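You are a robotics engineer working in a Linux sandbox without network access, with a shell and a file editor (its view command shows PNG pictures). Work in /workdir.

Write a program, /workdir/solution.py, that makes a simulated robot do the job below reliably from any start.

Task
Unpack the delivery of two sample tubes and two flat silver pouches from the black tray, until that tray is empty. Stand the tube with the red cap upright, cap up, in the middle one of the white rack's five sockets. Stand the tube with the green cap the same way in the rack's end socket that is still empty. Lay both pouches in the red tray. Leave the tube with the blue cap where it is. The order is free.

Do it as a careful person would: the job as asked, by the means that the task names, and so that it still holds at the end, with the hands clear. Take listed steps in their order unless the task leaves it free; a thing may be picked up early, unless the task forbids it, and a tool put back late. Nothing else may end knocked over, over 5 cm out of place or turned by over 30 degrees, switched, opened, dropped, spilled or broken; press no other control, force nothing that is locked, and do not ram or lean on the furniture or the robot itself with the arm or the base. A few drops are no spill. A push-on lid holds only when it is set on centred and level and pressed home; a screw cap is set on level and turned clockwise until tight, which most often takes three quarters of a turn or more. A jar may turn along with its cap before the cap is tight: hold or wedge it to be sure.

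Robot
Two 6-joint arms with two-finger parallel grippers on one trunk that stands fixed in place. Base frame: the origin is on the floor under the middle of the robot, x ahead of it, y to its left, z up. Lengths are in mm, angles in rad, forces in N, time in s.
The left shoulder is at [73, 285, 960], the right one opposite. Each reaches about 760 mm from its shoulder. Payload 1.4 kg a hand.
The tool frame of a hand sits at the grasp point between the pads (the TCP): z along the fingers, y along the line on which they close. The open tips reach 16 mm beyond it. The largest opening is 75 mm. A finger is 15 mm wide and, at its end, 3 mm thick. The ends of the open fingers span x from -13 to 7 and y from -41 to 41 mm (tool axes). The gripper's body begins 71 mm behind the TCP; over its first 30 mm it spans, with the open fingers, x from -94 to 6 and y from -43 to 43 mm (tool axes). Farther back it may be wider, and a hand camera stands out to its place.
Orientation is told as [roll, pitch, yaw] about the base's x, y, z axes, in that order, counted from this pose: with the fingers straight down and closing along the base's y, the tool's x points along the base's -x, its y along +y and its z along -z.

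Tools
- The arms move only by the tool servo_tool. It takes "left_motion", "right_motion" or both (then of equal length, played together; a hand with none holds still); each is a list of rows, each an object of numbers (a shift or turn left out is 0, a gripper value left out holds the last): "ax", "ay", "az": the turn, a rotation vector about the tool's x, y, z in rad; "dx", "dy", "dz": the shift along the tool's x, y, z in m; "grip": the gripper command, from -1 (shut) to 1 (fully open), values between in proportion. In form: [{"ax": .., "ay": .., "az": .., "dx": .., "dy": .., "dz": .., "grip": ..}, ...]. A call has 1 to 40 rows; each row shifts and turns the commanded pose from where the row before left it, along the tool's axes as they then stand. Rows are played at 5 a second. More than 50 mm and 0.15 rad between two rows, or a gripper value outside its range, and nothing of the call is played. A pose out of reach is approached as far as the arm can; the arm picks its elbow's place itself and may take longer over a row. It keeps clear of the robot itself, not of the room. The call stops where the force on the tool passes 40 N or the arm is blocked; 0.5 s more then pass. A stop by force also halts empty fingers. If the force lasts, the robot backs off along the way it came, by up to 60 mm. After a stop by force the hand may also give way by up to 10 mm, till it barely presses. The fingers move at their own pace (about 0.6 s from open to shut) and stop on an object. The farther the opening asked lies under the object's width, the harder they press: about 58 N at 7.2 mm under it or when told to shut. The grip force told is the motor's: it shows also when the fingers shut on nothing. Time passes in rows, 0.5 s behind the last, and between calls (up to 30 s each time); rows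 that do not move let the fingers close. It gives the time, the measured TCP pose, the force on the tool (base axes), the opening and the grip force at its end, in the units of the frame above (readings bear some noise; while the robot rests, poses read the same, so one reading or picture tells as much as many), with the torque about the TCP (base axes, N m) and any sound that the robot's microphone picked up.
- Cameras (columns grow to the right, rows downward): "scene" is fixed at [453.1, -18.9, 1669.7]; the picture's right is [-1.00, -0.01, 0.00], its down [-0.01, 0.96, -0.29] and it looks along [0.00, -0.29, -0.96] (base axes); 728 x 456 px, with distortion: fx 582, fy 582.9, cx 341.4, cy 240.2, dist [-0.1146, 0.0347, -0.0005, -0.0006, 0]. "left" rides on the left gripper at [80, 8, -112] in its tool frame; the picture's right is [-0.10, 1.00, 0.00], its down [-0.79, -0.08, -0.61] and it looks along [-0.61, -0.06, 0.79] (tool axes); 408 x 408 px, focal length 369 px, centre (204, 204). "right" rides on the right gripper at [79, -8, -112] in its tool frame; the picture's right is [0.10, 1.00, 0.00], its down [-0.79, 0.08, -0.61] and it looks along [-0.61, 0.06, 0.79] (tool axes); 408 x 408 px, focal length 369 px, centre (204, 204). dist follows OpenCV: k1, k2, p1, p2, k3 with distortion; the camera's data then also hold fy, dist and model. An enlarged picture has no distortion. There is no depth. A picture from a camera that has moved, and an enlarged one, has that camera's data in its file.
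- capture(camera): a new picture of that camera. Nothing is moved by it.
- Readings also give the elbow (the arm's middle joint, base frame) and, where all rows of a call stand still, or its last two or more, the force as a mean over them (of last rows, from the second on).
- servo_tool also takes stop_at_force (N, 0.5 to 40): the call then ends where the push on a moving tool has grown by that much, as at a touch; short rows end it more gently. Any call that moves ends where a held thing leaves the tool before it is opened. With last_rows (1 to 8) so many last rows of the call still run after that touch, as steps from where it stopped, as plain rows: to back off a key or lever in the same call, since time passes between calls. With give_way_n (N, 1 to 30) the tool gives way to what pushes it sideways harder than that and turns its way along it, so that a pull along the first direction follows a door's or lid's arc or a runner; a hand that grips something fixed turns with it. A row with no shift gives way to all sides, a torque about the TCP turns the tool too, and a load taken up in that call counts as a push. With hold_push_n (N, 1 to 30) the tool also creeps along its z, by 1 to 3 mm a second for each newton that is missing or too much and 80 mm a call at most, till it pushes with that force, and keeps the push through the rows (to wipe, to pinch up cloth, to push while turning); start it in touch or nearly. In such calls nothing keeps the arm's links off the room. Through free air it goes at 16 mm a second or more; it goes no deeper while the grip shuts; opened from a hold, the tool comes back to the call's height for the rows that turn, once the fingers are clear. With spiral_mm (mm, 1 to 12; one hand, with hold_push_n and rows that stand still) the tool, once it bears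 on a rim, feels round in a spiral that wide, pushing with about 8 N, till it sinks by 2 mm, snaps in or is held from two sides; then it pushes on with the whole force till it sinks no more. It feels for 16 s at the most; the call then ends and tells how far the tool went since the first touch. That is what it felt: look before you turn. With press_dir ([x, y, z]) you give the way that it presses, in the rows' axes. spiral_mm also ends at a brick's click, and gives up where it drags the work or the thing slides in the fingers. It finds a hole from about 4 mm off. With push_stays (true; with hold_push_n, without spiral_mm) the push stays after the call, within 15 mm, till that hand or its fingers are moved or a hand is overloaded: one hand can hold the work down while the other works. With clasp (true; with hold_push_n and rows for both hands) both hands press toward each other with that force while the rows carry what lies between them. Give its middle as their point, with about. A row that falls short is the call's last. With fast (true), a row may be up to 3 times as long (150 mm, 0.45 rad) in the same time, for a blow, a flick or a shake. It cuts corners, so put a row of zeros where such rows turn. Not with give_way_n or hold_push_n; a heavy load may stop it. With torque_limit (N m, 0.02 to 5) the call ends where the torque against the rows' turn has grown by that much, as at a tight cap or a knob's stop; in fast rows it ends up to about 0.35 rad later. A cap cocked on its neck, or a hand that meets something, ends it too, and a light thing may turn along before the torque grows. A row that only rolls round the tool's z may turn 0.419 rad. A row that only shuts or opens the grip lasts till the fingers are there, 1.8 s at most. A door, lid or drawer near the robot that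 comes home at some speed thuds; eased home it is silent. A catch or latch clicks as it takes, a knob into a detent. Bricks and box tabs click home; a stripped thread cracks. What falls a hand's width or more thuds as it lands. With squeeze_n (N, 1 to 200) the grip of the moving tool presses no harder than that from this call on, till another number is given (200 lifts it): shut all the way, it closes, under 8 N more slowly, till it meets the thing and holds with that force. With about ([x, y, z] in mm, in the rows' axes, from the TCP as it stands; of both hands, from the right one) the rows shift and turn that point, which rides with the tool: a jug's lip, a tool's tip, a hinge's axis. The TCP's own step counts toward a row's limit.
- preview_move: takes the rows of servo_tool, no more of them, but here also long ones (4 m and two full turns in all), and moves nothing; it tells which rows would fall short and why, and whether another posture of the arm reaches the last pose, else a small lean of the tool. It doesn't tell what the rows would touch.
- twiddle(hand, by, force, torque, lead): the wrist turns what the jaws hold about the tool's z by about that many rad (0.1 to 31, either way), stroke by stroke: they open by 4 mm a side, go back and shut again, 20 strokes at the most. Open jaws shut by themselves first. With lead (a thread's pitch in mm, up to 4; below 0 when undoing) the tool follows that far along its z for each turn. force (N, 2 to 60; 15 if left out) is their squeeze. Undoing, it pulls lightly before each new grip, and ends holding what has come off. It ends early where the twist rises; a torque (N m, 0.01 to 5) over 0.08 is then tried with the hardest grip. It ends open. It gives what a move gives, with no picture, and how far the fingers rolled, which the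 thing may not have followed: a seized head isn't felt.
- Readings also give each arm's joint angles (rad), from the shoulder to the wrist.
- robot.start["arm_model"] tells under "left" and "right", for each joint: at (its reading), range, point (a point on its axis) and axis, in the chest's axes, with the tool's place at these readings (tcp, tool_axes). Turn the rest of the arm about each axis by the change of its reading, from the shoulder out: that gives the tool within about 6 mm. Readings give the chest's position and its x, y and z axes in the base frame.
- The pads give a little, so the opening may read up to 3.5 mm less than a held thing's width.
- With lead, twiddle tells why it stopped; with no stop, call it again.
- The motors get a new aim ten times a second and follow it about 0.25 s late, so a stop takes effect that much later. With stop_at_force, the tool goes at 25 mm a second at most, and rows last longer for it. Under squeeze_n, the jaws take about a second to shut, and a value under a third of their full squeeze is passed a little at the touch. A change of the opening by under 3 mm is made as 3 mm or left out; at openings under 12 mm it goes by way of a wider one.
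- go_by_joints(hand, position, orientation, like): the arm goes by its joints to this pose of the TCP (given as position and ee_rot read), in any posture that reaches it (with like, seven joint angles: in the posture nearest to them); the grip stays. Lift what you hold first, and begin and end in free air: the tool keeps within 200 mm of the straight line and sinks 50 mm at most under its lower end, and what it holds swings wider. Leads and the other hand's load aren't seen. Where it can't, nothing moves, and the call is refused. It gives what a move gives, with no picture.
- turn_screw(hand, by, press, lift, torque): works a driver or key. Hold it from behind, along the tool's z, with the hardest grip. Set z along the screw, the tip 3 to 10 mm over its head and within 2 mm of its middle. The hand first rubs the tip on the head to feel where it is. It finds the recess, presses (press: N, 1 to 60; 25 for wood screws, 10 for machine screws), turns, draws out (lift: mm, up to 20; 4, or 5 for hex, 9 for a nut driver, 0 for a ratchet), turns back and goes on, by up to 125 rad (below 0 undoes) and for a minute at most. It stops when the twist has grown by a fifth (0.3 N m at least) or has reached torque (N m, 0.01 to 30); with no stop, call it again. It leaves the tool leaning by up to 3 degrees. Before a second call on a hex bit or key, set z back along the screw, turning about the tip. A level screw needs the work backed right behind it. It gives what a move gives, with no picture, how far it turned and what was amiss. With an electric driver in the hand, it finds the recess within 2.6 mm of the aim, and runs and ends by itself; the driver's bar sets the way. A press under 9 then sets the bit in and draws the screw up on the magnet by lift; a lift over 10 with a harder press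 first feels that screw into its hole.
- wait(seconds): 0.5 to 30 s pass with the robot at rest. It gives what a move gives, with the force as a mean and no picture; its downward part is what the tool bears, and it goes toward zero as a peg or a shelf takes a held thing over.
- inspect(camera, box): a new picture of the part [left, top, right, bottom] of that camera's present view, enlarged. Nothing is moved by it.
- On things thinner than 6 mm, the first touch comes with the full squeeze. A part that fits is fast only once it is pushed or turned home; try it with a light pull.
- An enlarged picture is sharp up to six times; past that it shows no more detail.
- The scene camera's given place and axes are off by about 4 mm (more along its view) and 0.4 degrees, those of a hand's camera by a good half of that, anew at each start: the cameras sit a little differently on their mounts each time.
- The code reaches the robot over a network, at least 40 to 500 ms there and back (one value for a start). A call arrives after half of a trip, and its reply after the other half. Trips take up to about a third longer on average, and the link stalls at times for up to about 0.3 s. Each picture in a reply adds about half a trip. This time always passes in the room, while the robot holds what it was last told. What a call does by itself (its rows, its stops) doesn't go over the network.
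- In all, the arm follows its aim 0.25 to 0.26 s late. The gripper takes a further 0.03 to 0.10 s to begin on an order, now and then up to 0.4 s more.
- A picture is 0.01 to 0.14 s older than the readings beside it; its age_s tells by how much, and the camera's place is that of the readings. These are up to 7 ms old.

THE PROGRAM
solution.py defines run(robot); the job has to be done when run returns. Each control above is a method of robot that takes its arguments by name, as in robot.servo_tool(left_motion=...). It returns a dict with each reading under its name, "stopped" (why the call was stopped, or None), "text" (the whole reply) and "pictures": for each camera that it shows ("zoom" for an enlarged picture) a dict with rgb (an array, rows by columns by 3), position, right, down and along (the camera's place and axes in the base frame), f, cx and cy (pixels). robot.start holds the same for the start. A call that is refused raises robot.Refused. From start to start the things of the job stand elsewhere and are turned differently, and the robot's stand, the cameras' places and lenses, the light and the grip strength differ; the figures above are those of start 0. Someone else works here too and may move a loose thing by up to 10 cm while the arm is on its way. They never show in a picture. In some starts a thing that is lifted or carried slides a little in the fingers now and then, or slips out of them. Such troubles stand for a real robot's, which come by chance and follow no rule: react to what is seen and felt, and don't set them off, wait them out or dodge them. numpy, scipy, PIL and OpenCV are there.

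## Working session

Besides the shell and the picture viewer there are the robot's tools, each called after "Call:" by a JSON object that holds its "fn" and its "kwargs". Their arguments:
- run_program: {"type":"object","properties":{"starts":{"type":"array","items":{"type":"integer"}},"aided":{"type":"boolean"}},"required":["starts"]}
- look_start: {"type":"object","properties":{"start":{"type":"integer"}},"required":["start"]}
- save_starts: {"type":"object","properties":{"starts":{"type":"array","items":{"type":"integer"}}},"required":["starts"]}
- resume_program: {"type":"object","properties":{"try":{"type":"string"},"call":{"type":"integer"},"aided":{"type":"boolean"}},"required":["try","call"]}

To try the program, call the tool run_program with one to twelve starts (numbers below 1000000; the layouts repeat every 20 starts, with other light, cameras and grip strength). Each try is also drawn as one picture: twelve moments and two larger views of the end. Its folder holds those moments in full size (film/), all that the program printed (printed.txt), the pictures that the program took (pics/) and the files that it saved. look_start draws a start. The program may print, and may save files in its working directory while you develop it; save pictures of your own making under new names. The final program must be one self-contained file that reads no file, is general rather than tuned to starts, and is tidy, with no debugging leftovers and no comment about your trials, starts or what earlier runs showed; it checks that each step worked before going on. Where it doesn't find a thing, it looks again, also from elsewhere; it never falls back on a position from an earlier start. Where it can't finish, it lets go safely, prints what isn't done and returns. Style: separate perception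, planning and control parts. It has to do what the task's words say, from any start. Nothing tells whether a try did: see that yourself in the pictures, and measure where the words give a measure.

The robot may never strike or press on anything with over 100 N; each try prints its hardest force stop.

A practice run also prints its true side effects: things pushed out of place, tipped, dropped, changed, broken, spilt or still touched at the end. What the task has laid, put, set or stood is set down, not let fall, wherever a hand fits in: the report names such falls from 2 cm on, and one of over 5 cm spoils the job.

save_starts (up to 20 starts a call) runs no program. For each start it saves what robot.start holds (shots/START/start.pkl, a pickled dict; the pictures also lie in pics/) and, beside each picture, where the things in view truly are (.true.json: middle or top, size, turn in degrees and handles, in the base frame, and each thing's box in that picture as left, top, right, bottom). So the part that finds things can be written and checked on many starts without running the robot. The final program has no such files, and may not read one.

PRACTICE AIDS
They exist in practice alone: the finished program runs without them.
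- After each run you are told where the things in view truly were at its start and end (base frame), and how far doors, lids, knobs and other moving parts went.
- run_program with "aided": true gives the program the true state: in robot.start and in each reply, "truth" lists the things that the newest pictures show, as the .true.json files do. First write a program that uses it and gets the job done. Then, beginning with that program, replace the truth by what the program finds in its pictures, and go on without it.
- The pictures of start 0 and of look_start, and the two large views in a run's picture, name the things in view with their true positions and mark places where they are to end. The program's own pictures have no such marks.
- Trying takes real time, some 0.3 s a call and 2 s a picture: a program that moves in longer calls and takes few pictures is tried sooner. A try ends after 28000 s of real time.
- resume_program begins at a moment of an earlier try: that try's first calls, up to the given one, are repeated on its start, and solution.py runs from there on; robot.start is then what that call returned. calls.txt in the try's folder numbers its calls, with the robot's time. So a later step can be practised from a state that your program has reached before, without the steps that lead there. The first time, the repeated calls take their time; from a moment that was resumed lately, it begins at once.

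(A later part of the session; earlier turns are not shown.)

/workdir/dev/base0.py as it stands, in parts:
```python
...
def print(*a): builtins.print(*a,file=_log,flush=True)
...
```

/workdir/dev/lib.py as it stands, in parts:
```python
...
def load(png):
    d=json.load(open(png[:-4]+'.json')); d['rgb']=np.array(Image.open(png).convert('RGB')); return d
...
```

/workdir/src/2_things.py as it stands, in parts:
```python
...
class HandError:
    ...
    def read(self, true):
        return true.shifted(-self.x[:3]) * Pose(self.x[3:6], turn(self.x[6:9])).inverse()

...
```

```bash
cd /workdir; dev/sl.sh 014_start20 014_start21 014_start22 014_start23 014_start24 014_start25 | cut -c1-900; python3 /tmp/ev.py
```

```text
== 014_start20
 |#3 SURVEY ((<[ 602.4 -552.4 742.9] yaw-84.0>, 1.03), (<[ 472.4 -549.9 742.9] yaw-90.0>, 1.05)) foil=0.00 out=0.00 | TRUE tube rack (540.00, -300.00, 760.00) size (214.00, 60.00
#5 s1.3 SW[-1.1 -0. ] s0.09 s-0.01 |in [ 0.4 -0.6 -13.8] |#25 SURVEY ((<[ 602.4 -552.4 742.9] yaw-84.0>, 1.03), (<[ 472.4 -549.9 742.9] yaw-90.0>, 1.05)) foil=0.00 out=0.00
#25 s0.88 SW[-1.2 -0.1] s-0.02 s0.02 |in [ 1.2 0.7 -13.1] |#45 SURVEY ((<[ 602.4 -552.4 742.9] yaw-84.0>, 1.03), (<[ 472.4 -549.9 742.9] yaw-90.0>, 1.05)) foil=0.00 out=0.00
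#45 | pinch 0.00 | pouch was=<[ 472.4 -549.9 742.9] yaw-90.0> found=((<[ 477.4 -552.4 742.9] yaw-90.0>, 0.95)) p5.8 p5.5 |#54 closed [ 5.7 -1. 5.6] w24 o20 | lay 0.00 | T(495, -147, 904) | T(495, -146, 814) |#62 laid [ 2.1 -0.8 21.3] w14 o17 | T(500, -143, 766) |#68 SURVEY ((<[ 602.4 -552.4 742.9] yaw-84.0>, 1.03)) foil=0.38 out=0.00
#68 | pinch 36.00 | pouch was=<[ 602.4 -552.4 742.9] yaw-84.0> found=((<[ 599.9 -577.4 742.9] yaw0.0>, 0.68)) |#70 TROUBLE the pouch isn't where it lay |#74 SURVEY ((<[ 602.4 -552.4 742.9] yaw-84.0>, 1.03)) foil=0.38 out=0.00
#74 | pinch 38.00 | pouch was=<[ 602.4 -552.4 742.9] yaw-84.0> found=((<[ 597.4 -577.4 742.9] yaw6.0>, 0.60)) |#76 TROUBLE the pouch isn't where it lay |#80 SURVEY ((<[ 602.4 -552.4 742.9] yaw-84.0>, 1.03)) foil=0.38 out=0.00
#80 | pinch 38.00 | pouch was=<[ 602.4 -552.4 742.9] yaw-84.0> found=((<[ 597.4 -577.4 742.9] yaw6.0>, 0.61)) |#82 TROUBLE the pouch isn't where it lay |#86 SURVEY ((<[ 602.4 -552.4 742.9] yaw-84.0>, 1.03)) foil=0.38 out=0.00
#86 | pinch 38.00 | pouch was=<[ 602.4 -552.4 742.9] yaw-84.0> found=((<[ 597.4 -577.4 742.9] yaw6.0>, 0.60)) |#88 TROUBLE the pouch isn't where it lay |#92 SURVEY ((<[ 602.4 -552.4 742.9] yaw-84.0>, 1.03)) foil=0.38 out=0.00
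#92 | pinch 38.00 | pouch was=<[ 602.4 -552.4 742.9] yaw-84.0> found=((<[ 597.4 -577.4 742.9] yaw6.0>, 0.61)) |#94 TROUBLE the pouch isn't where it lay |#98 SURVEY ((<[ 602.4 -552.4 742.9] yaw-84.0>, 1.03)) foil=0.39 out=0.00
#98 | pinch 38.00 | pouch was=<[ 602.4 -552.4 742.9] yaw-84.0> found=((<[ 604.9 -554.9 742.9] yaw-84.0>, 0.61)) p3.6 p2.3 p1.9 |#108 closed [12.3 -4.2 2.3] w25 o18 | lay 36.00 | T(509, -144, 902) | T(513, -145, 827) |#116 laid [ 2.4 1.6 12.8] w22 o6 | T(484, -151, 761) | T(509, -152, 779) |#122 SURVEY () foil=0.59 out=0.00
== 014_start21
 |#3 SURVEY ((<[ 472.3 -500.1 738.8] yaw-90.0>, 1.00), (<[ 602.3 -500.1 738.8] yaw-84.0>, 0.91)) foil=0.00 out=0.00 | TRUE tube rack (540.00, -250.00, 760.00) size (214.00, 60.00
#5 s0.5 SW[-0.6, -0.75] s0.01 s-0.03 SW[0.18, -0.13] |in [ -0.9 1.1 -14.7] |#25 SURVEY ((<[ 472.3 -500.1 738.8] yaw-90.0>, 1.01), (<[ 602.3 -500.1 738.8] yaw-84.0>, 0.92)) foil=0.00 out=0.00
#25 s0.76 SW[-0.78, -0.63] s0.03 s-0.06 |in [ 0.8 0.1 -13.6] |#45 SURVEY ((<[ 472.3 -500.1 738.8] yaw-90.0>, 1.01), (<[ 602.3 -500.1 738.8] yaw-84.0>, 0.92)) foil=0.00 out=0.00
#45 | pinch 0.00 | pouch was=<[ 472.3 -500.1 738.8] yaw-90.0> found=((<[ 474.8 -502.6 738.8] yaw-90.0>, 0.91)) p2.2 p2.1 |#54 closed [ 1.4 -0.2 2. ] w23 o15 | lay 12.00 |#58 TROUBLE the fingers have no firm hold of the pouch | T(522, -351, 757) | lay 12.00 |#60 TROUBLE the fingers have no firm hold of the pouch |#62 laid [ 1.6 -0.9 10.2] w1 o7 |#70 SURVEY ((<[ 602.3 -500.1 738.8] yaw-84.0>, 0.92), (<[ 519.8 -350.1 738.8] yaw-60.0>, 0.82)) foil=0.00 out=0.00
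#70 | pinch 0.00 | pouch was=<[ 519.8 -350.1 738.8] yaw-60.0> found=((<[ 519.8 -347.6 738.8] yaw-60.0>, 0.81)) p0.8 p0.9 |#79 closed [-0.33, -0.93, 0.62] w23 o14 | lay 12.00 | T(536, -140, 916) | T(539, -141, 824) |#87 laid [ 1.8 0.8 12.6] w14 o8 | T(545, -146, 764) |#93 SURVEY ((<[ 602.3 -500.1 738.8] yaw-84.0>, 0.92)) foil=0.68 out=0.00
#93 | pinch 34.00 | pouch was=<[ 602.3 -500.1 738.8] yaw-84.0> found=((<[ 604.8 -505.1 738.8] yaw-87.0>, 0.63)) p3.1 p1.9 p1.3 |#103 closed [ 9.6 -4.1 0.4] w22 o18 | lay 36.00 | T(533, -124, 896) | T(536, -123, 818) |#111 laid [ 3.9 2.7 13.5] w5 o8 | T(544, -151, 755) | T(545, -120, 771) |#117 SURVEY () foil=0.89 out=0.00
== 014_start22
 |#3 SURVEY ((<[ 420. -547.5 748.2] yaw-90.0>, 1.03), (<[ 550. -547.5 748.2] yaw-84.0>, 1.01)) foil=0.00 out=0.00
#5 s0.61 SW[-0.83, 0.44] s-0.27 s-0.05 SW[0. 2.7] |in [ 1.9 0.3 -10.1] |#25 SURVEY ((<[ 420. -547.5 748.2] yaw-90.0>, 1.03), (<[ 547.5 -547.5 748.2] yaw-84.0>, 1.00)) foil=0.00 out=0.00
#25 s0.2 SW[-1.5 0.1] s0.03 s-0.05 |in [ 2.2 0.7 -13.2] |#45 SURVEY ((<[ 420. -547.5 748.2] yaw-90.0>, 1.03), (<[ 550. -547.5 748.2] yaw-84.0>, 1.01)) foil=0.00 out=0.00
#45 | pinch 0.00 | pouch was=<[ 420. -547.5 748.2] yaw-90.0> found=((<[ 422.5 -547.5 748.2] yaw-90.0>, 0.91)) p3.3 p2.9 |#55 closed [ 7.7 -0.2 3.5] w22 o16 | lay 0.00 |#59 TROUBLE the fingers have no firm hold of the pouch | T(485, -471, 762) | lay 0.00 |#61 TROUBLE the fingers have no firm hold of the pouch |#63 laid [-0.1 0.2 6.3] w0 o6 |#71 SURVEY ((<[ 552.5 -547.5 748.2] yaw-90.0>, 0.89)) foil=0.00 out=0.00
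#71 | pinch 24.00 | pouch was=<[ 552.5 -547.5 748.2] yaw-90.0> found=((<[ 554.3 -572.5 748.2] yaw-168.0>, 0.68)) |#73 TROUBLE the pouch isn't where it lay |#77 SURVEY ((<[ 552.5 -547.5 748.2] yaw-90.0>, 0.89)) foil=0.00 out=0.00
#77 | pinch 24.00 | pouch was=<[ 552.5 -547.5 748.2] yaw-90.0> found=((<[ 554.6 -572.2 748.2] yaw-164.2>, 0.68)) p1.5 p0.8 |#86 closed [12.1 -6.5 2. ] w22 o17 | lay 24.00 |#89 TROUBLE the fingers have no firm hold of the pouch | T(478, -472, 760) | T(543, -543, 761) | lay 24.00 |#90 TROUBLE the fingers have no firm hold of the pouch |#92 laid [ 1.7 -0.4 9.8] w0 o10 | T(467, -467, 760) | T(514, -546, 755) |#100 SURVEY ((<[ 495.1 -547.4 748.2] yaw102.1>, 0.73)) foil=0.00 out=0.00
#100 | pinch 6.00 | pouch was=<[ 495.1 -547.4 748.2] yaw102.1> found=((<[ 502.6 -544.9 748.2] yaw78.0>, 0.76)) p7. p6.2 |#109 closed [10.3 -1.7 3.2] w13 o15 | lay 8.00 | T(478, -172, 822) | T(515, -162, 888) | T(475, -181, 783) | T(516, -161, 804) |#117 laid [ 3.9 1.2 16.6] w5 o16 | T(469, -181, 781) | T(519, -135, 779) | T(463, -187, 780) | T(245, -457, 950) |#123 SURVEY () foil=0.14 out=0.00
== 014_start23
 |#3 SURVEY ((<[ 462.6 -547.4 746.5] yaw-90.0>, 1.04), (<[ 590.1 -547.4 746.5] yaw-84.0>, 1.00)) foil=0.00 out=0.00
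#5 s0.4 SW[ 1.2 -0.3] |#12 TROUBLE there is no way to the socket for the tube with the green cap s-0.17 |#16 TROUBLE there is no way to the socket for the tube with the green cap s-0.02 s0.07 SW[-0.5, 0.02] |#28 SURVEY ((<[ 590.1 -547.4 746.5] yaw-84.0>, 1.00), (<[ 462.6 -547.4 746.5] yaw-90.0>, 1.03)) foil=0.00 out=0.00
#28 s0.5 SW[0.74, -0.08] s0.05 s0.05 SW[0.69, 0.4] |in [ 0.7 -0.6 -15.9] |#48 SURVEY ((<[ 462.6 -547.4 746.5] yaw-90.0>, 1.04), (<[ 590.1 -547.4 746.5] yaw-84.0>, 1.00)) foil=0.00 out=0.00
#48 s0.6 SW[ 1.5 -0.4] s0.03 s0.06 |in [ -0.8 0.3 -14. ] |#68 SURVEY ((<[ 462.6 -547.4 746.5] yaw-90.0>, 1.04), (<[ 590.1 -547.4 746.5] yaw-84.0>, 1.00)) foil=0.00 out=0.00
#68 | pinch 2.00 | pouch was=<[ 462.6 -547.4 746.5] yaw-90.0> found=((<[ 465.1 -547.4 746.5] yaw-90.0>, 0.86)) p4.2 p3.8 |#78 closed [ 4. -0.7 3.9] w17 o18 | lay 0.00 | T(477, -157, 901) | T(480, -156, 817) |#86 laid [ 2.8 0.6 13.7] w15 o7 | T(476, -164, 764) |#92 SURVEY ((<[ 590.1 -547.4 746.5] yaw-84.0>, 1.00)) foil=0.42 out=0.01
#92 | pinch 38.00 | pouch was=<[ 590.1 -547.4 746.5] yaw-84.0> found=((<[ 587.6 -572.4 746.5] yaw6.0>, 0.61)) |#94 TROUBLE the pouch isn't where it lay |#98 SURVEY ((<[ 590.1 -547.4 746.5] yaw-84.0>, 1.00)) foil=0.42 out=0.01
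#98 | pinch 36.00 | pouch was=<[ 590.1 -547.4 746.5] yaw-84.0> found=((<[ 590.1 -569.9 746.5] yaw6.0>, 0.64)) p6.5 p5.8 |#107 closed [12.3 -5.2 4.7] w22 o18 | lay 36.00 | T(479, -133, 900) | T(480, -132, 815) |#115 laid [1.8 1.5 9.4] w10 o2 | T(471, -173, 762) | T(482, -122, 768) |#121 SURVEY () foil=0.88 out=0.02
== 014_start24
 |#3 SURVEY ((<[ 469.9 -560.1 754.9] yaw-90.0>, 1.03), (<[ 597.4 -560.1 754.9] yaw-84.0>, 1.01)) foil=0.00 out=0.00
#5 s0.02 SW[-1.8 -0.3] |#16 TROUBLE the tube with the green cap isn't in the hand |#19 SURVEY ((<[ 469.9 -560.1 754.9] yaw-90.0>, 1.03), (<[ 597.4 -560.1 754.9] yaw-84.0>, 1.01)) foil=0.00 out=0.00
#19 s0.31 SW[-1.0, -0.28] s-0.07 s-0.05 |in [ 0.7 0.3 -13.5] |#39 SURVEY ((<[ 469.9 -560.1 754.9] yaw-90.0>, 1.03), (<[ 597.4 -560.1 754.9] yaw-84.0>, 1.02)) foil=0.00 out=0.00
#39 s0.37 SW[-0.47, -0.15] s0.01 s-0.01 |in [ 2.3 0.3 -11.6] |#59 SURVEY ((<[ 469.9 -560.1 754.9] yaw-90.0>, 1.03), (<[ 597.4 -560.1 754.9] yaw-84.0>, 1.02)) foil=0.00 out=0.00
#59 | pinch 0.00 | pouch was=<[ 469.9 -560.1 754.9] yaw-90.0> found=((<[ 472.4 -560.1 754.9] yaw-90.0>, 0.87)) p5.3 p5. |#68 closed [6.6 0.1 5.1] w24 o20 | lay 0.00 | T(539, -169, 896) | T(542, -167, 815) |#76 laid [ 3.8 1.4 14.5] w21 o13 | T(536, -164, 761) |#82 SURVEY ((<[ 597.4 -560.1 754.9] yaw-84.0>, 1.02)) foil=0.22 out=0.00
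#82 | pinch 36.00 | pouch was=<[ 597.4 -560.1 754.9] yaw-84.0> found=((<[ 594.9 -585.1 754.9] yaw6.0>, 0.64)) |#84 TROUBLE the pouch isn't where it lay |#88 SURVEY ((<[ 597.4 -560.1 754.9] yaw-84.0>, 1.02)) foil=0.21 out=0.00
#88 | pinch 34.00 | pouch was=<[ 597.4 -560.1 754.9] yaw-84.0> found=((<[ 602.4 -565.1 754.9] yaw-90.0>, 0.65)) p4.3 p2.9 p2.1 |#98 closed [13.8 -3.9 3.1] w23 o22 | lay 36.30 | T(566, -161, 900) | T(567, -156, 801) |#106 laid [ 3.3 2.7 15.6] w6 o13 | T(517, -169, 761) | T(565, -162, 767) |#112 SURVEY () foil=0.66 out=0.00
== 014_start25
 |#3 SURVEY ((<[ 417.5 -542.5 749.2] yaw-90.0>, 1.05), (<[ 547.5 -545. 749.2] yaw-84.0>, 1.00)) foil=0.00 out=0.00
#5 s0.2 SW[0.3 1.1] s-0.19 s-0.02 SW[0.4 2.4] |in [ 2.3 -0.1 -9.9] |#25 SURVEY ((<[ 417.5 -542.5 749.2] yaw-90.0>, 1.05), (<[ 547.5 -545. 749.2] yaw-84.0>, 1.00)) foil=0.00 out=0.00
#25 s-0.4 SW[-0.56, 0.38] s-0.05 s-0.06 SW[0.1 2.4] |in [ -0.3 0.6 -13.8] |#45 SURVEY ((<[ 417.5 -542.5 749.2] yaw-90.0>, 1.05), (<[ 547.5 -545. 749.2] yaw-84.0>, 1.00)) foil=0.00 out=0.00
#45 | pinch 0.00 | pouch was=<[ 417.5 -542.5 749.2] yaw-90.0> found=((<[ 420. -545. 749.2] yaw-90.0>, 0.92)) p2.1 p1.8 |#54 closed [ 7.6 -1.1 2.1] w23 o14 | lay 0.00 | T(497, -170, 909) | T(498, -170, 819) |#62 laid [ 1.4 0.1 14.4] w12 o12 | T(498, -174, 765) |#68 SURVEY ((<[ 547.5 -545. 749.2] yaw-84.0>, 1.00)) foil=0.29 out=0.00
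#68 | pinch 24.00 | pouch was=<[ 547.5 -545. 749.2] yaw-84.0> found=((<[ 535. -570. 749.2] yaw6.0>, 0.80)) |#70 TROUBLE the pouch isn't where it lay |#74 SURVEY ((<[ 547.5 -545. 749.2] yaw-84.0>, 1.00)) foil=0.29 out=0.00
#74 | pinch 24.00 | pouch was=<[ 547.5 -545. 749.2] yaw-84.0> found=((<[ 545.1 -570.9 749.2] yaw-166.3>, 0.78)) |#76 TROUBLE the pouch isn't where it lay |#80 SURVEY ((<[ 547.5 -545. 749.2] yaw-84.0>, 1.00)) foil=0.29 out=0.00
#80 | pinch 26.00 | pouch was=<[ 547.5 -545. 749.2] yaw-84.0> found=((<[ 532.5 -570. 749.2] yaw6.0>, 0.85)) |#82 TROUBLE the pouch isn't where it lay |#86 SURVEY ((<[ 547.5 -545. 749.2] yaw-84.0>, 1.00)) foil=0.29 out=0.00
#86 | pinch 26.00 | pouch was=<[ 547.5 -545. 749.2] yaw-84.0> found=((<[ 532.5 -570. 749.2] yaw6.0>, 0.83)) |#88 TROUBLE the pouch isn't where it lay |#92 SURVEY ((<[ 547.5 -545. 749.2] yaw-84.0>, 1.00)) foil=0.29 out=0.00
#92 | pinch 26.00 | pouch was=<[ 547.5 -545. 749.2] yaw-84.0> found=((<[ 532.5 -570. 749.2] yaw6.0>, 0.83)) |#94 TROUBLE the pouch isn't where it lay |#98 SURVEY ((<[ 547.5 -545. 749.2] yaw-84.0>, 1.00)) foil=0.29 out=0.00
#98 | pinch 26.00 | pouch was=<[ 547.5 -545. 749.2] yaw-84.0> found=((<[ 532.5 -570. 749.2] yaw6.0>, 0.83)) |#100 TROUBLE the pouch isn't where it lay |#104 SURVEY ((<[ 547.5 -545. 749.2] yaw-84.0>, 1.00)) foil=0.29 out=0.00
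#104 | pinch 26.00 | pouch was=<[ 547.5 -545. 749.2] yaw-84.0> found=((<[ 532.5 -570. 749.2] yaw6.0>, 0.83)) |#106 TROUBLE the pouch isn't where it lay |#110 SURVEY ((<[ 547.5 -545. 749.2] yaw-84.0>, 1.00)) foil=0.29 out=0.00
```

View /tmp/m.png

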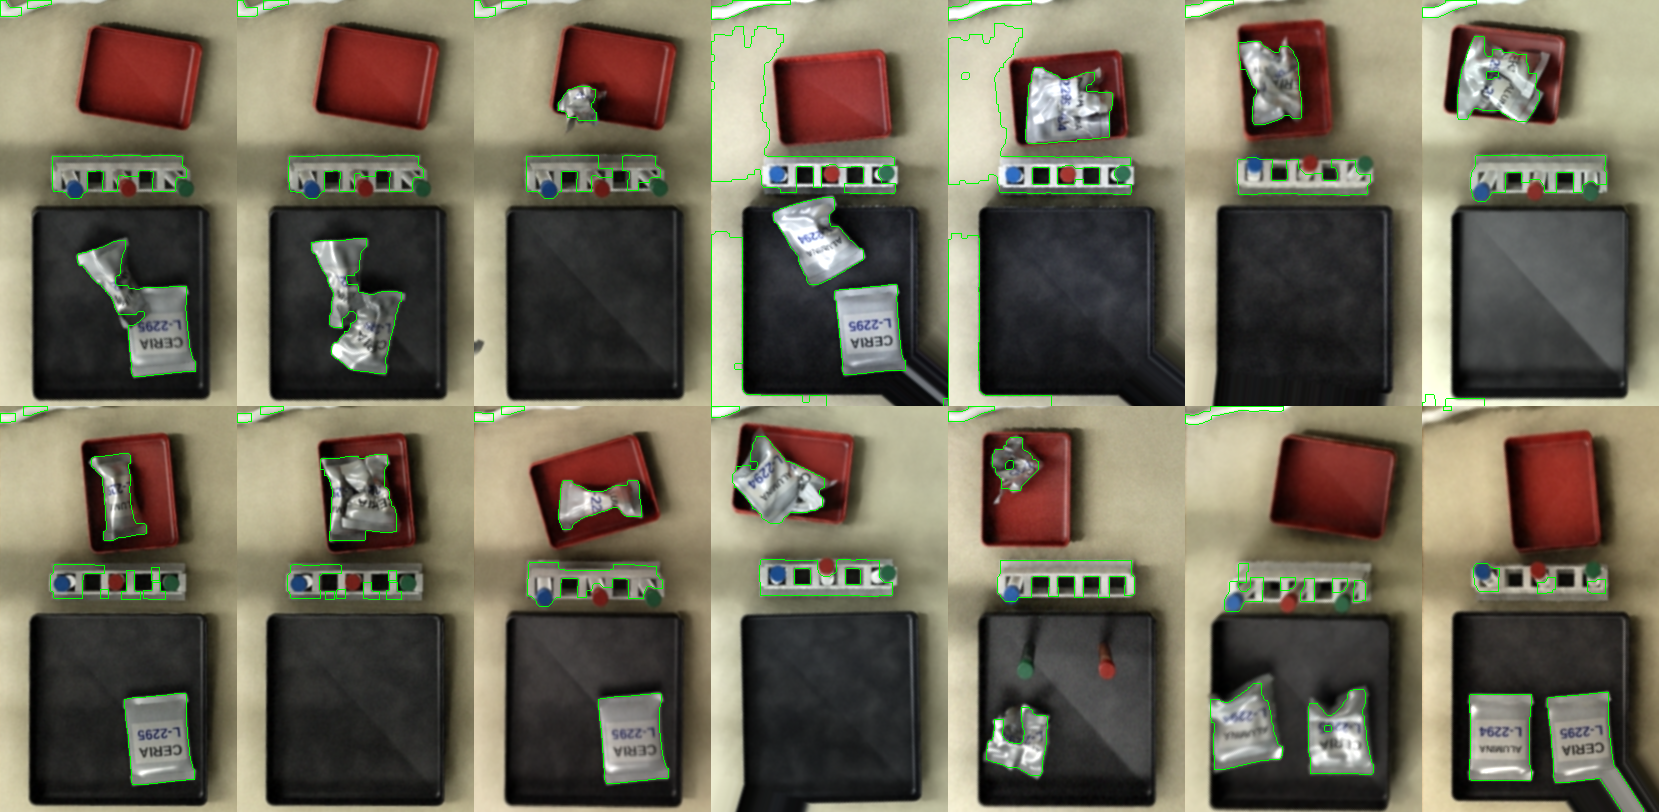

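```bash
cd /workdir; cat > /tmp/w.py <<'E'
import sys,re,glob
for run in sys.argv[1:]:
    L=open(f'{run}/log.txt').read().split('\n'); on=False; out=''
    for l in L:
        b=l.split('] ',1)[-1].strip()
        if b.startswith('pressed'): on=True; cur=run.split('/')[-1]+' '
        elif on and b.startswith('mv'):
            m=re.search(r'w (\S+) g (\S+)(.*)',b); t=re.match(r'\[(\d+)s',l)[1]; cur+=f' {float(m[1]):.0f}/{float(m[2]):.0f}'+('!' if m[3].strip() else '')
            if float(m[1])>60 and '/' in cur[:-6] and len(cur)>45: print(cur); on=False
E
python3 /tmp/w.py runs/012_* runs/013_* runs/014_*; cat runs/015_start22/log.txt | cut -c1-200 | tail -20; grep -h "left the tool" -r runs/014*/calls.txt | head
```

```text
012_start0  11/0 3/5 3/5 3/4 3/5 3/4 3/5 30/0 30/0 30/0 75/0
012_start1  10/2 3/3! 3/5 3/4 3/3 3/4 3/3 3/3 29/0 30/0 30/0 75/0
012_start1  12/0 3/1 3/2 3/0 3/0 3/0 3/0 30/0 30/0 30/0 75/0
012_start2  12/0 4/9 4/8 3/3! 3/2! 3/2 3/1 3/2 3/2 30/0 30/0 30/0 74/0
012_start3  11/0 3/5 3/5 3/5 3/5 3/4 3/5 30/0 30/0 30/0 74/0
012_start3  12/0 3/2 3/2 3/2 3/1 3/2 3/2 30/0 30/0 30/0 75/0
012_start5  10/1 3/3 3/1 2/0 2/0 2/0 2/0 30/0 30/0 30/0 75/0
013_start0  75/0 75/0 75/0 75/0 75/0 75/0 75/0
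013_start1  74/0 74/0 74/0 74/0 74/0 74/0 74/0
013_start3  62/0 62/0 75/0 75/0 75/0 75/0 75/0
013_start5  75/0 75/0 75/0 75/0 75/0 75/0 75/0
013_start6  75/0 75/0 75/0 75/0 75/0 75/0 75/0
014_start20  44/1 24/9 24/8 24/7 23/7 14/6 14/5 14/8 14/9 68/0
014_start20  42/1 25/8 25/8 23/10 22/8 22/8 22/7 22/7 22/7 68/0
014_start21  43/1 23/9 23/8 23/7 23/6 1/0 1/0 1/0 1/0 75/0
014_start21  44/0 23/8 23/9 23/7 23/8 14/13 14/12 14/11 14/10 68/0
014_start21  44/1 22/8 22/8 19/10 19/10 5/13 5/12 5/12 5/12 68/0
014_start22  44/0 22/10 22/10 20/10 20/11 0/3 0/4 0/4 0/3 75/0
014_start22  43/1 21/6 22/10 18/9 0/15 0/16 0/16 75/0
014_start22  45/1 15/6 13/9 12/5 5/9 5/6 5/8 5/8 5/10 68/0
014_start23  44/2 17/9 17/9 17/9 17/8 16/6 15/8 15/8 15/8 68/0
014_start23  43/0 22/7 22/6 20/10 20/8 10/7 10/7 10/7 10/11 68/0
014_start24  43/0 24/7 24/6 22/12 22/11 21/10 21/10 21/8 21/7 68/0
014_start24  42/1 23/6 23/6 21/11 21/11 20/7 4/28 6/12 6/9 68/0
014_start25  44/0 23/10 23/9 23/7 23/7 12/7 12/6 12/6 12/6 68/0
[248s #4]    mv r 4 aim [ 504.3 -155.7  851.7] off [ 2.8 -0.1  3.5] tilt 8.33 F [ 4.   1.4 -0.4] w 0.00 g 53.80 
[248s #5]       TRUE sample pouch (463.00, -186.00, 780.00) size None yaw None tilt None None
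[248s #5]       TRUE sample pouch (511.00, -170.00, 810.00) size None yaw None tilt None None
[248s #5] shut
[250s #6]    mv r 3 aim [ 504.3 -155.7  851.7] off [ 2.8 -0.4  4.8] tilt 8.21 F [-0.7 -0.5 -1.4] w 75.00 g 0.10 
[250s #7]       TRUE sample pouch (517.00, -155.00, 774.00) size None yaw None tilt None None
[250s #7] open
[252s #8]    mv r 3 aim [ 504.3 -155.7  811.7] off [ 8.   0.4 19.2] tilt 9.99 F [0.3 0.1 1.8] w 75.00 g 0.00 
[254s #9] None
[255s #10]    mv r 3 aim [ 504.3 -155.7  851.7] off [0.5 1.2 7.2] tilt 8.45 F [-2.  -1.9 -1.7] w 75.00 g 0.00 
[255s #11] shaken
[257s #12]    mv r 4 aim [ 504.3 -155.7  781.7] off [ 6.6  2.6 19.2] tilt 9.76 F [-3.5 -0.7  1.2] w 75.00 g 0.00 
[259s #13] None
[260s #14]    mv r 4 aim [ 504.3 -155.7  851.7] off [ 3.  -0.7  1.1] tilt 8.21 F [-2.5 -0.8 -1.7] w 75.00 g 0.10 
[260s #15]       TRUE sample pouch (461.00, -179.00, 779.00) size None yaw None tilt None None
[260s #15]       TRUE sample pouch (513.00, -154.00, 771.00) size None yaw None tilt None None
[260s #15] twisted
[266s #16]    mv r 4 aim [ 504.3 -155.7  851.7] off [ 3.6 -0.3  2.5] tilt 8.51 F [ 3.4  1.3 -0.2] w 0.20 g 0.10 
[266s #17] shut
[268s #18]    mv r 3 aim [ 504.3 -155.7  851.7] off [ 3.4 -0.4  3.1] tilt 8.62 F [ 5.8  2.  -0.7] w 75.00 g 0.00 
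```

```bash
cd /workdir; python3 - <<'E'
import pickle
for run in ['014_start21','014_start22','014_start24','014_start20']:
    c=pickle.load(open(f'runs/{run}/calls.pkl','rb'))
    for i,(n,kw,r) in enumerate(c):
        if r.get('stopped') or 'sound' in r.get('text','').lower(): print(run,i,n,len(kw.get('right_motion',[])),r['stopped'],r['right_position'],r['right_gripper_width'],r['right_grasp_force'],'|',r['text'][:150].replace('\n',' '))
E
sed -n 1,40p runs/014_start21/calls.txt | cut -c1-160 | tail -5; cat dev/e6.py
```

```text
014_start21 57 servo_tool 19 stopped in row 11 (right hand): the held thing left the tool; the commanded pose is now the measured one [539.9, -284.1, 919.5] 0.6 0.1 | clock: 113.6 left_position: [162.7, 81.6, 1008.7] left_ee_rot: [0.002, -0.141, -1.131] left_wrist_force: [0.2, -0.6, 0.3] left_torque: [-0.01, 0.0, 0.
014_start22 53 servo_tool 6 stopped in row 3 (right hand): the held thing left the tool; the commanded pose is now the measured one [428.4, -551.3, 766.4] 24.1 1.9 | clock: 92.6 left_position: [162.2, 79.1, 1007.6] left_ee_rot: [0.0, -0.138, -1.131] left_wrist_force: [-0.4, 0.2, -0.1] left_mean force: [0.27, -0.8, 
014_start22 58 servo_tool 21 stopped in row 9 (right hand): the held thing left the tool; the commanded pose is now the measured one [499.4, -414.8, 921.0] 0.0 3.1 | clock: 103.8 left_position: [162.1, 79.1, 1007.6] left_ee_rot: [0.0, -0.138, -1.131] left_wrist_force: [-0.2, 0.4, -0.4] left_torque: [0.04, 0.03, 0.0
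014_start22 88 servo_tool 10 stopped in row 5 (right hand): the held thing left the tool; the commanded pose is now the measured one [554.1, -538.5, 845.5] 0.0 16.1 | clock: 171.6 left_position: [162.1, 79.1, 1007.7] left_ee_rot: [0.0, -0.138, -1.131] left_wrist_force: [-0.5, -0.2, 0.2] left_torque: [0.01, -0.03, -0
014_start24 13 servo_tool 6 stopped in row 6 (right hand): the held thing left the tool; the commanded pose is now the measured one [480.6, -411.3, 869.0] 0.0 0.1 | clock: 23.1 left_position: [164.0, 82.0, 1008.7] left_ee_rot: [0.0, -0.145, -1.122] left_wrist_force: [0.3, 0.5, -0.4] left_torque: [-0.02, 0.01, 0.02
36 66.7 s servo_tool
37 66.9 s capture
38 68.6 s servo_tool
39 70.3 s servo_tool
40 72.0 s servo_tool
def snap(robot, tag):
    r = robot.capture(camera='right'); note(tag)
def run(robot):
    arm = Arm(robot, 'right'); base = arm.reading
    snap(robot, 'start')
    arm.move(base.shifted(UP * 30)); snap(robot, 'up')
    arm.grip(0, rows=3, squeeze_n=5); snap(robot, 'shut')
    arm.grip(75, rows=2); snap(robot, 'open')
    arm.move(base.shifted(UP * -10))
    b = arm.aim
    def rows(steps):
        return [dict(zip(('dx', 'dy', 'dz', 'ax', 'ay', 'az'), map(float, s))) for s in steps]
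    arm.reply = robot.servo_tool(right_motion=rows([(0, 0, -.045, 0, 0, 0), (0, 0, .045, 0, 0, 0)] * 4 + [(0,) * 6]), fast=True); note(arm.reply['stopped'])
    arm.move(base.shifted(UP * 30)); snap(robot, 'shaken')
    arm.move(base.shifted(UP * -40))
    arm.reply = robot.servo_tool(right_motion=rows([(0, 0, 0, 0, 0, .4), (0, 0, 0, 0, 0, -.4), (0, 0, 0, 0, 0, -.4), (0, 0, 0, 0, 0, .4)] * 2 + [(0,) * 6]), fast=True); note(arm.reply['stopped'])
    arm.move(base.shifted(UP * 30)); snap(robot, 'twisted')
    arm.grip(0, rows=3, squeeze_n=5); snap(robot, 'shut')
    arm.grip(75, rows=2)
```

```bash
cd /workdir; python3 dev/caps.py 5 0.8 015_start22:0-18 014_start21:90-116:right 014_start24:110-111:right
```

```text
(no output)
```

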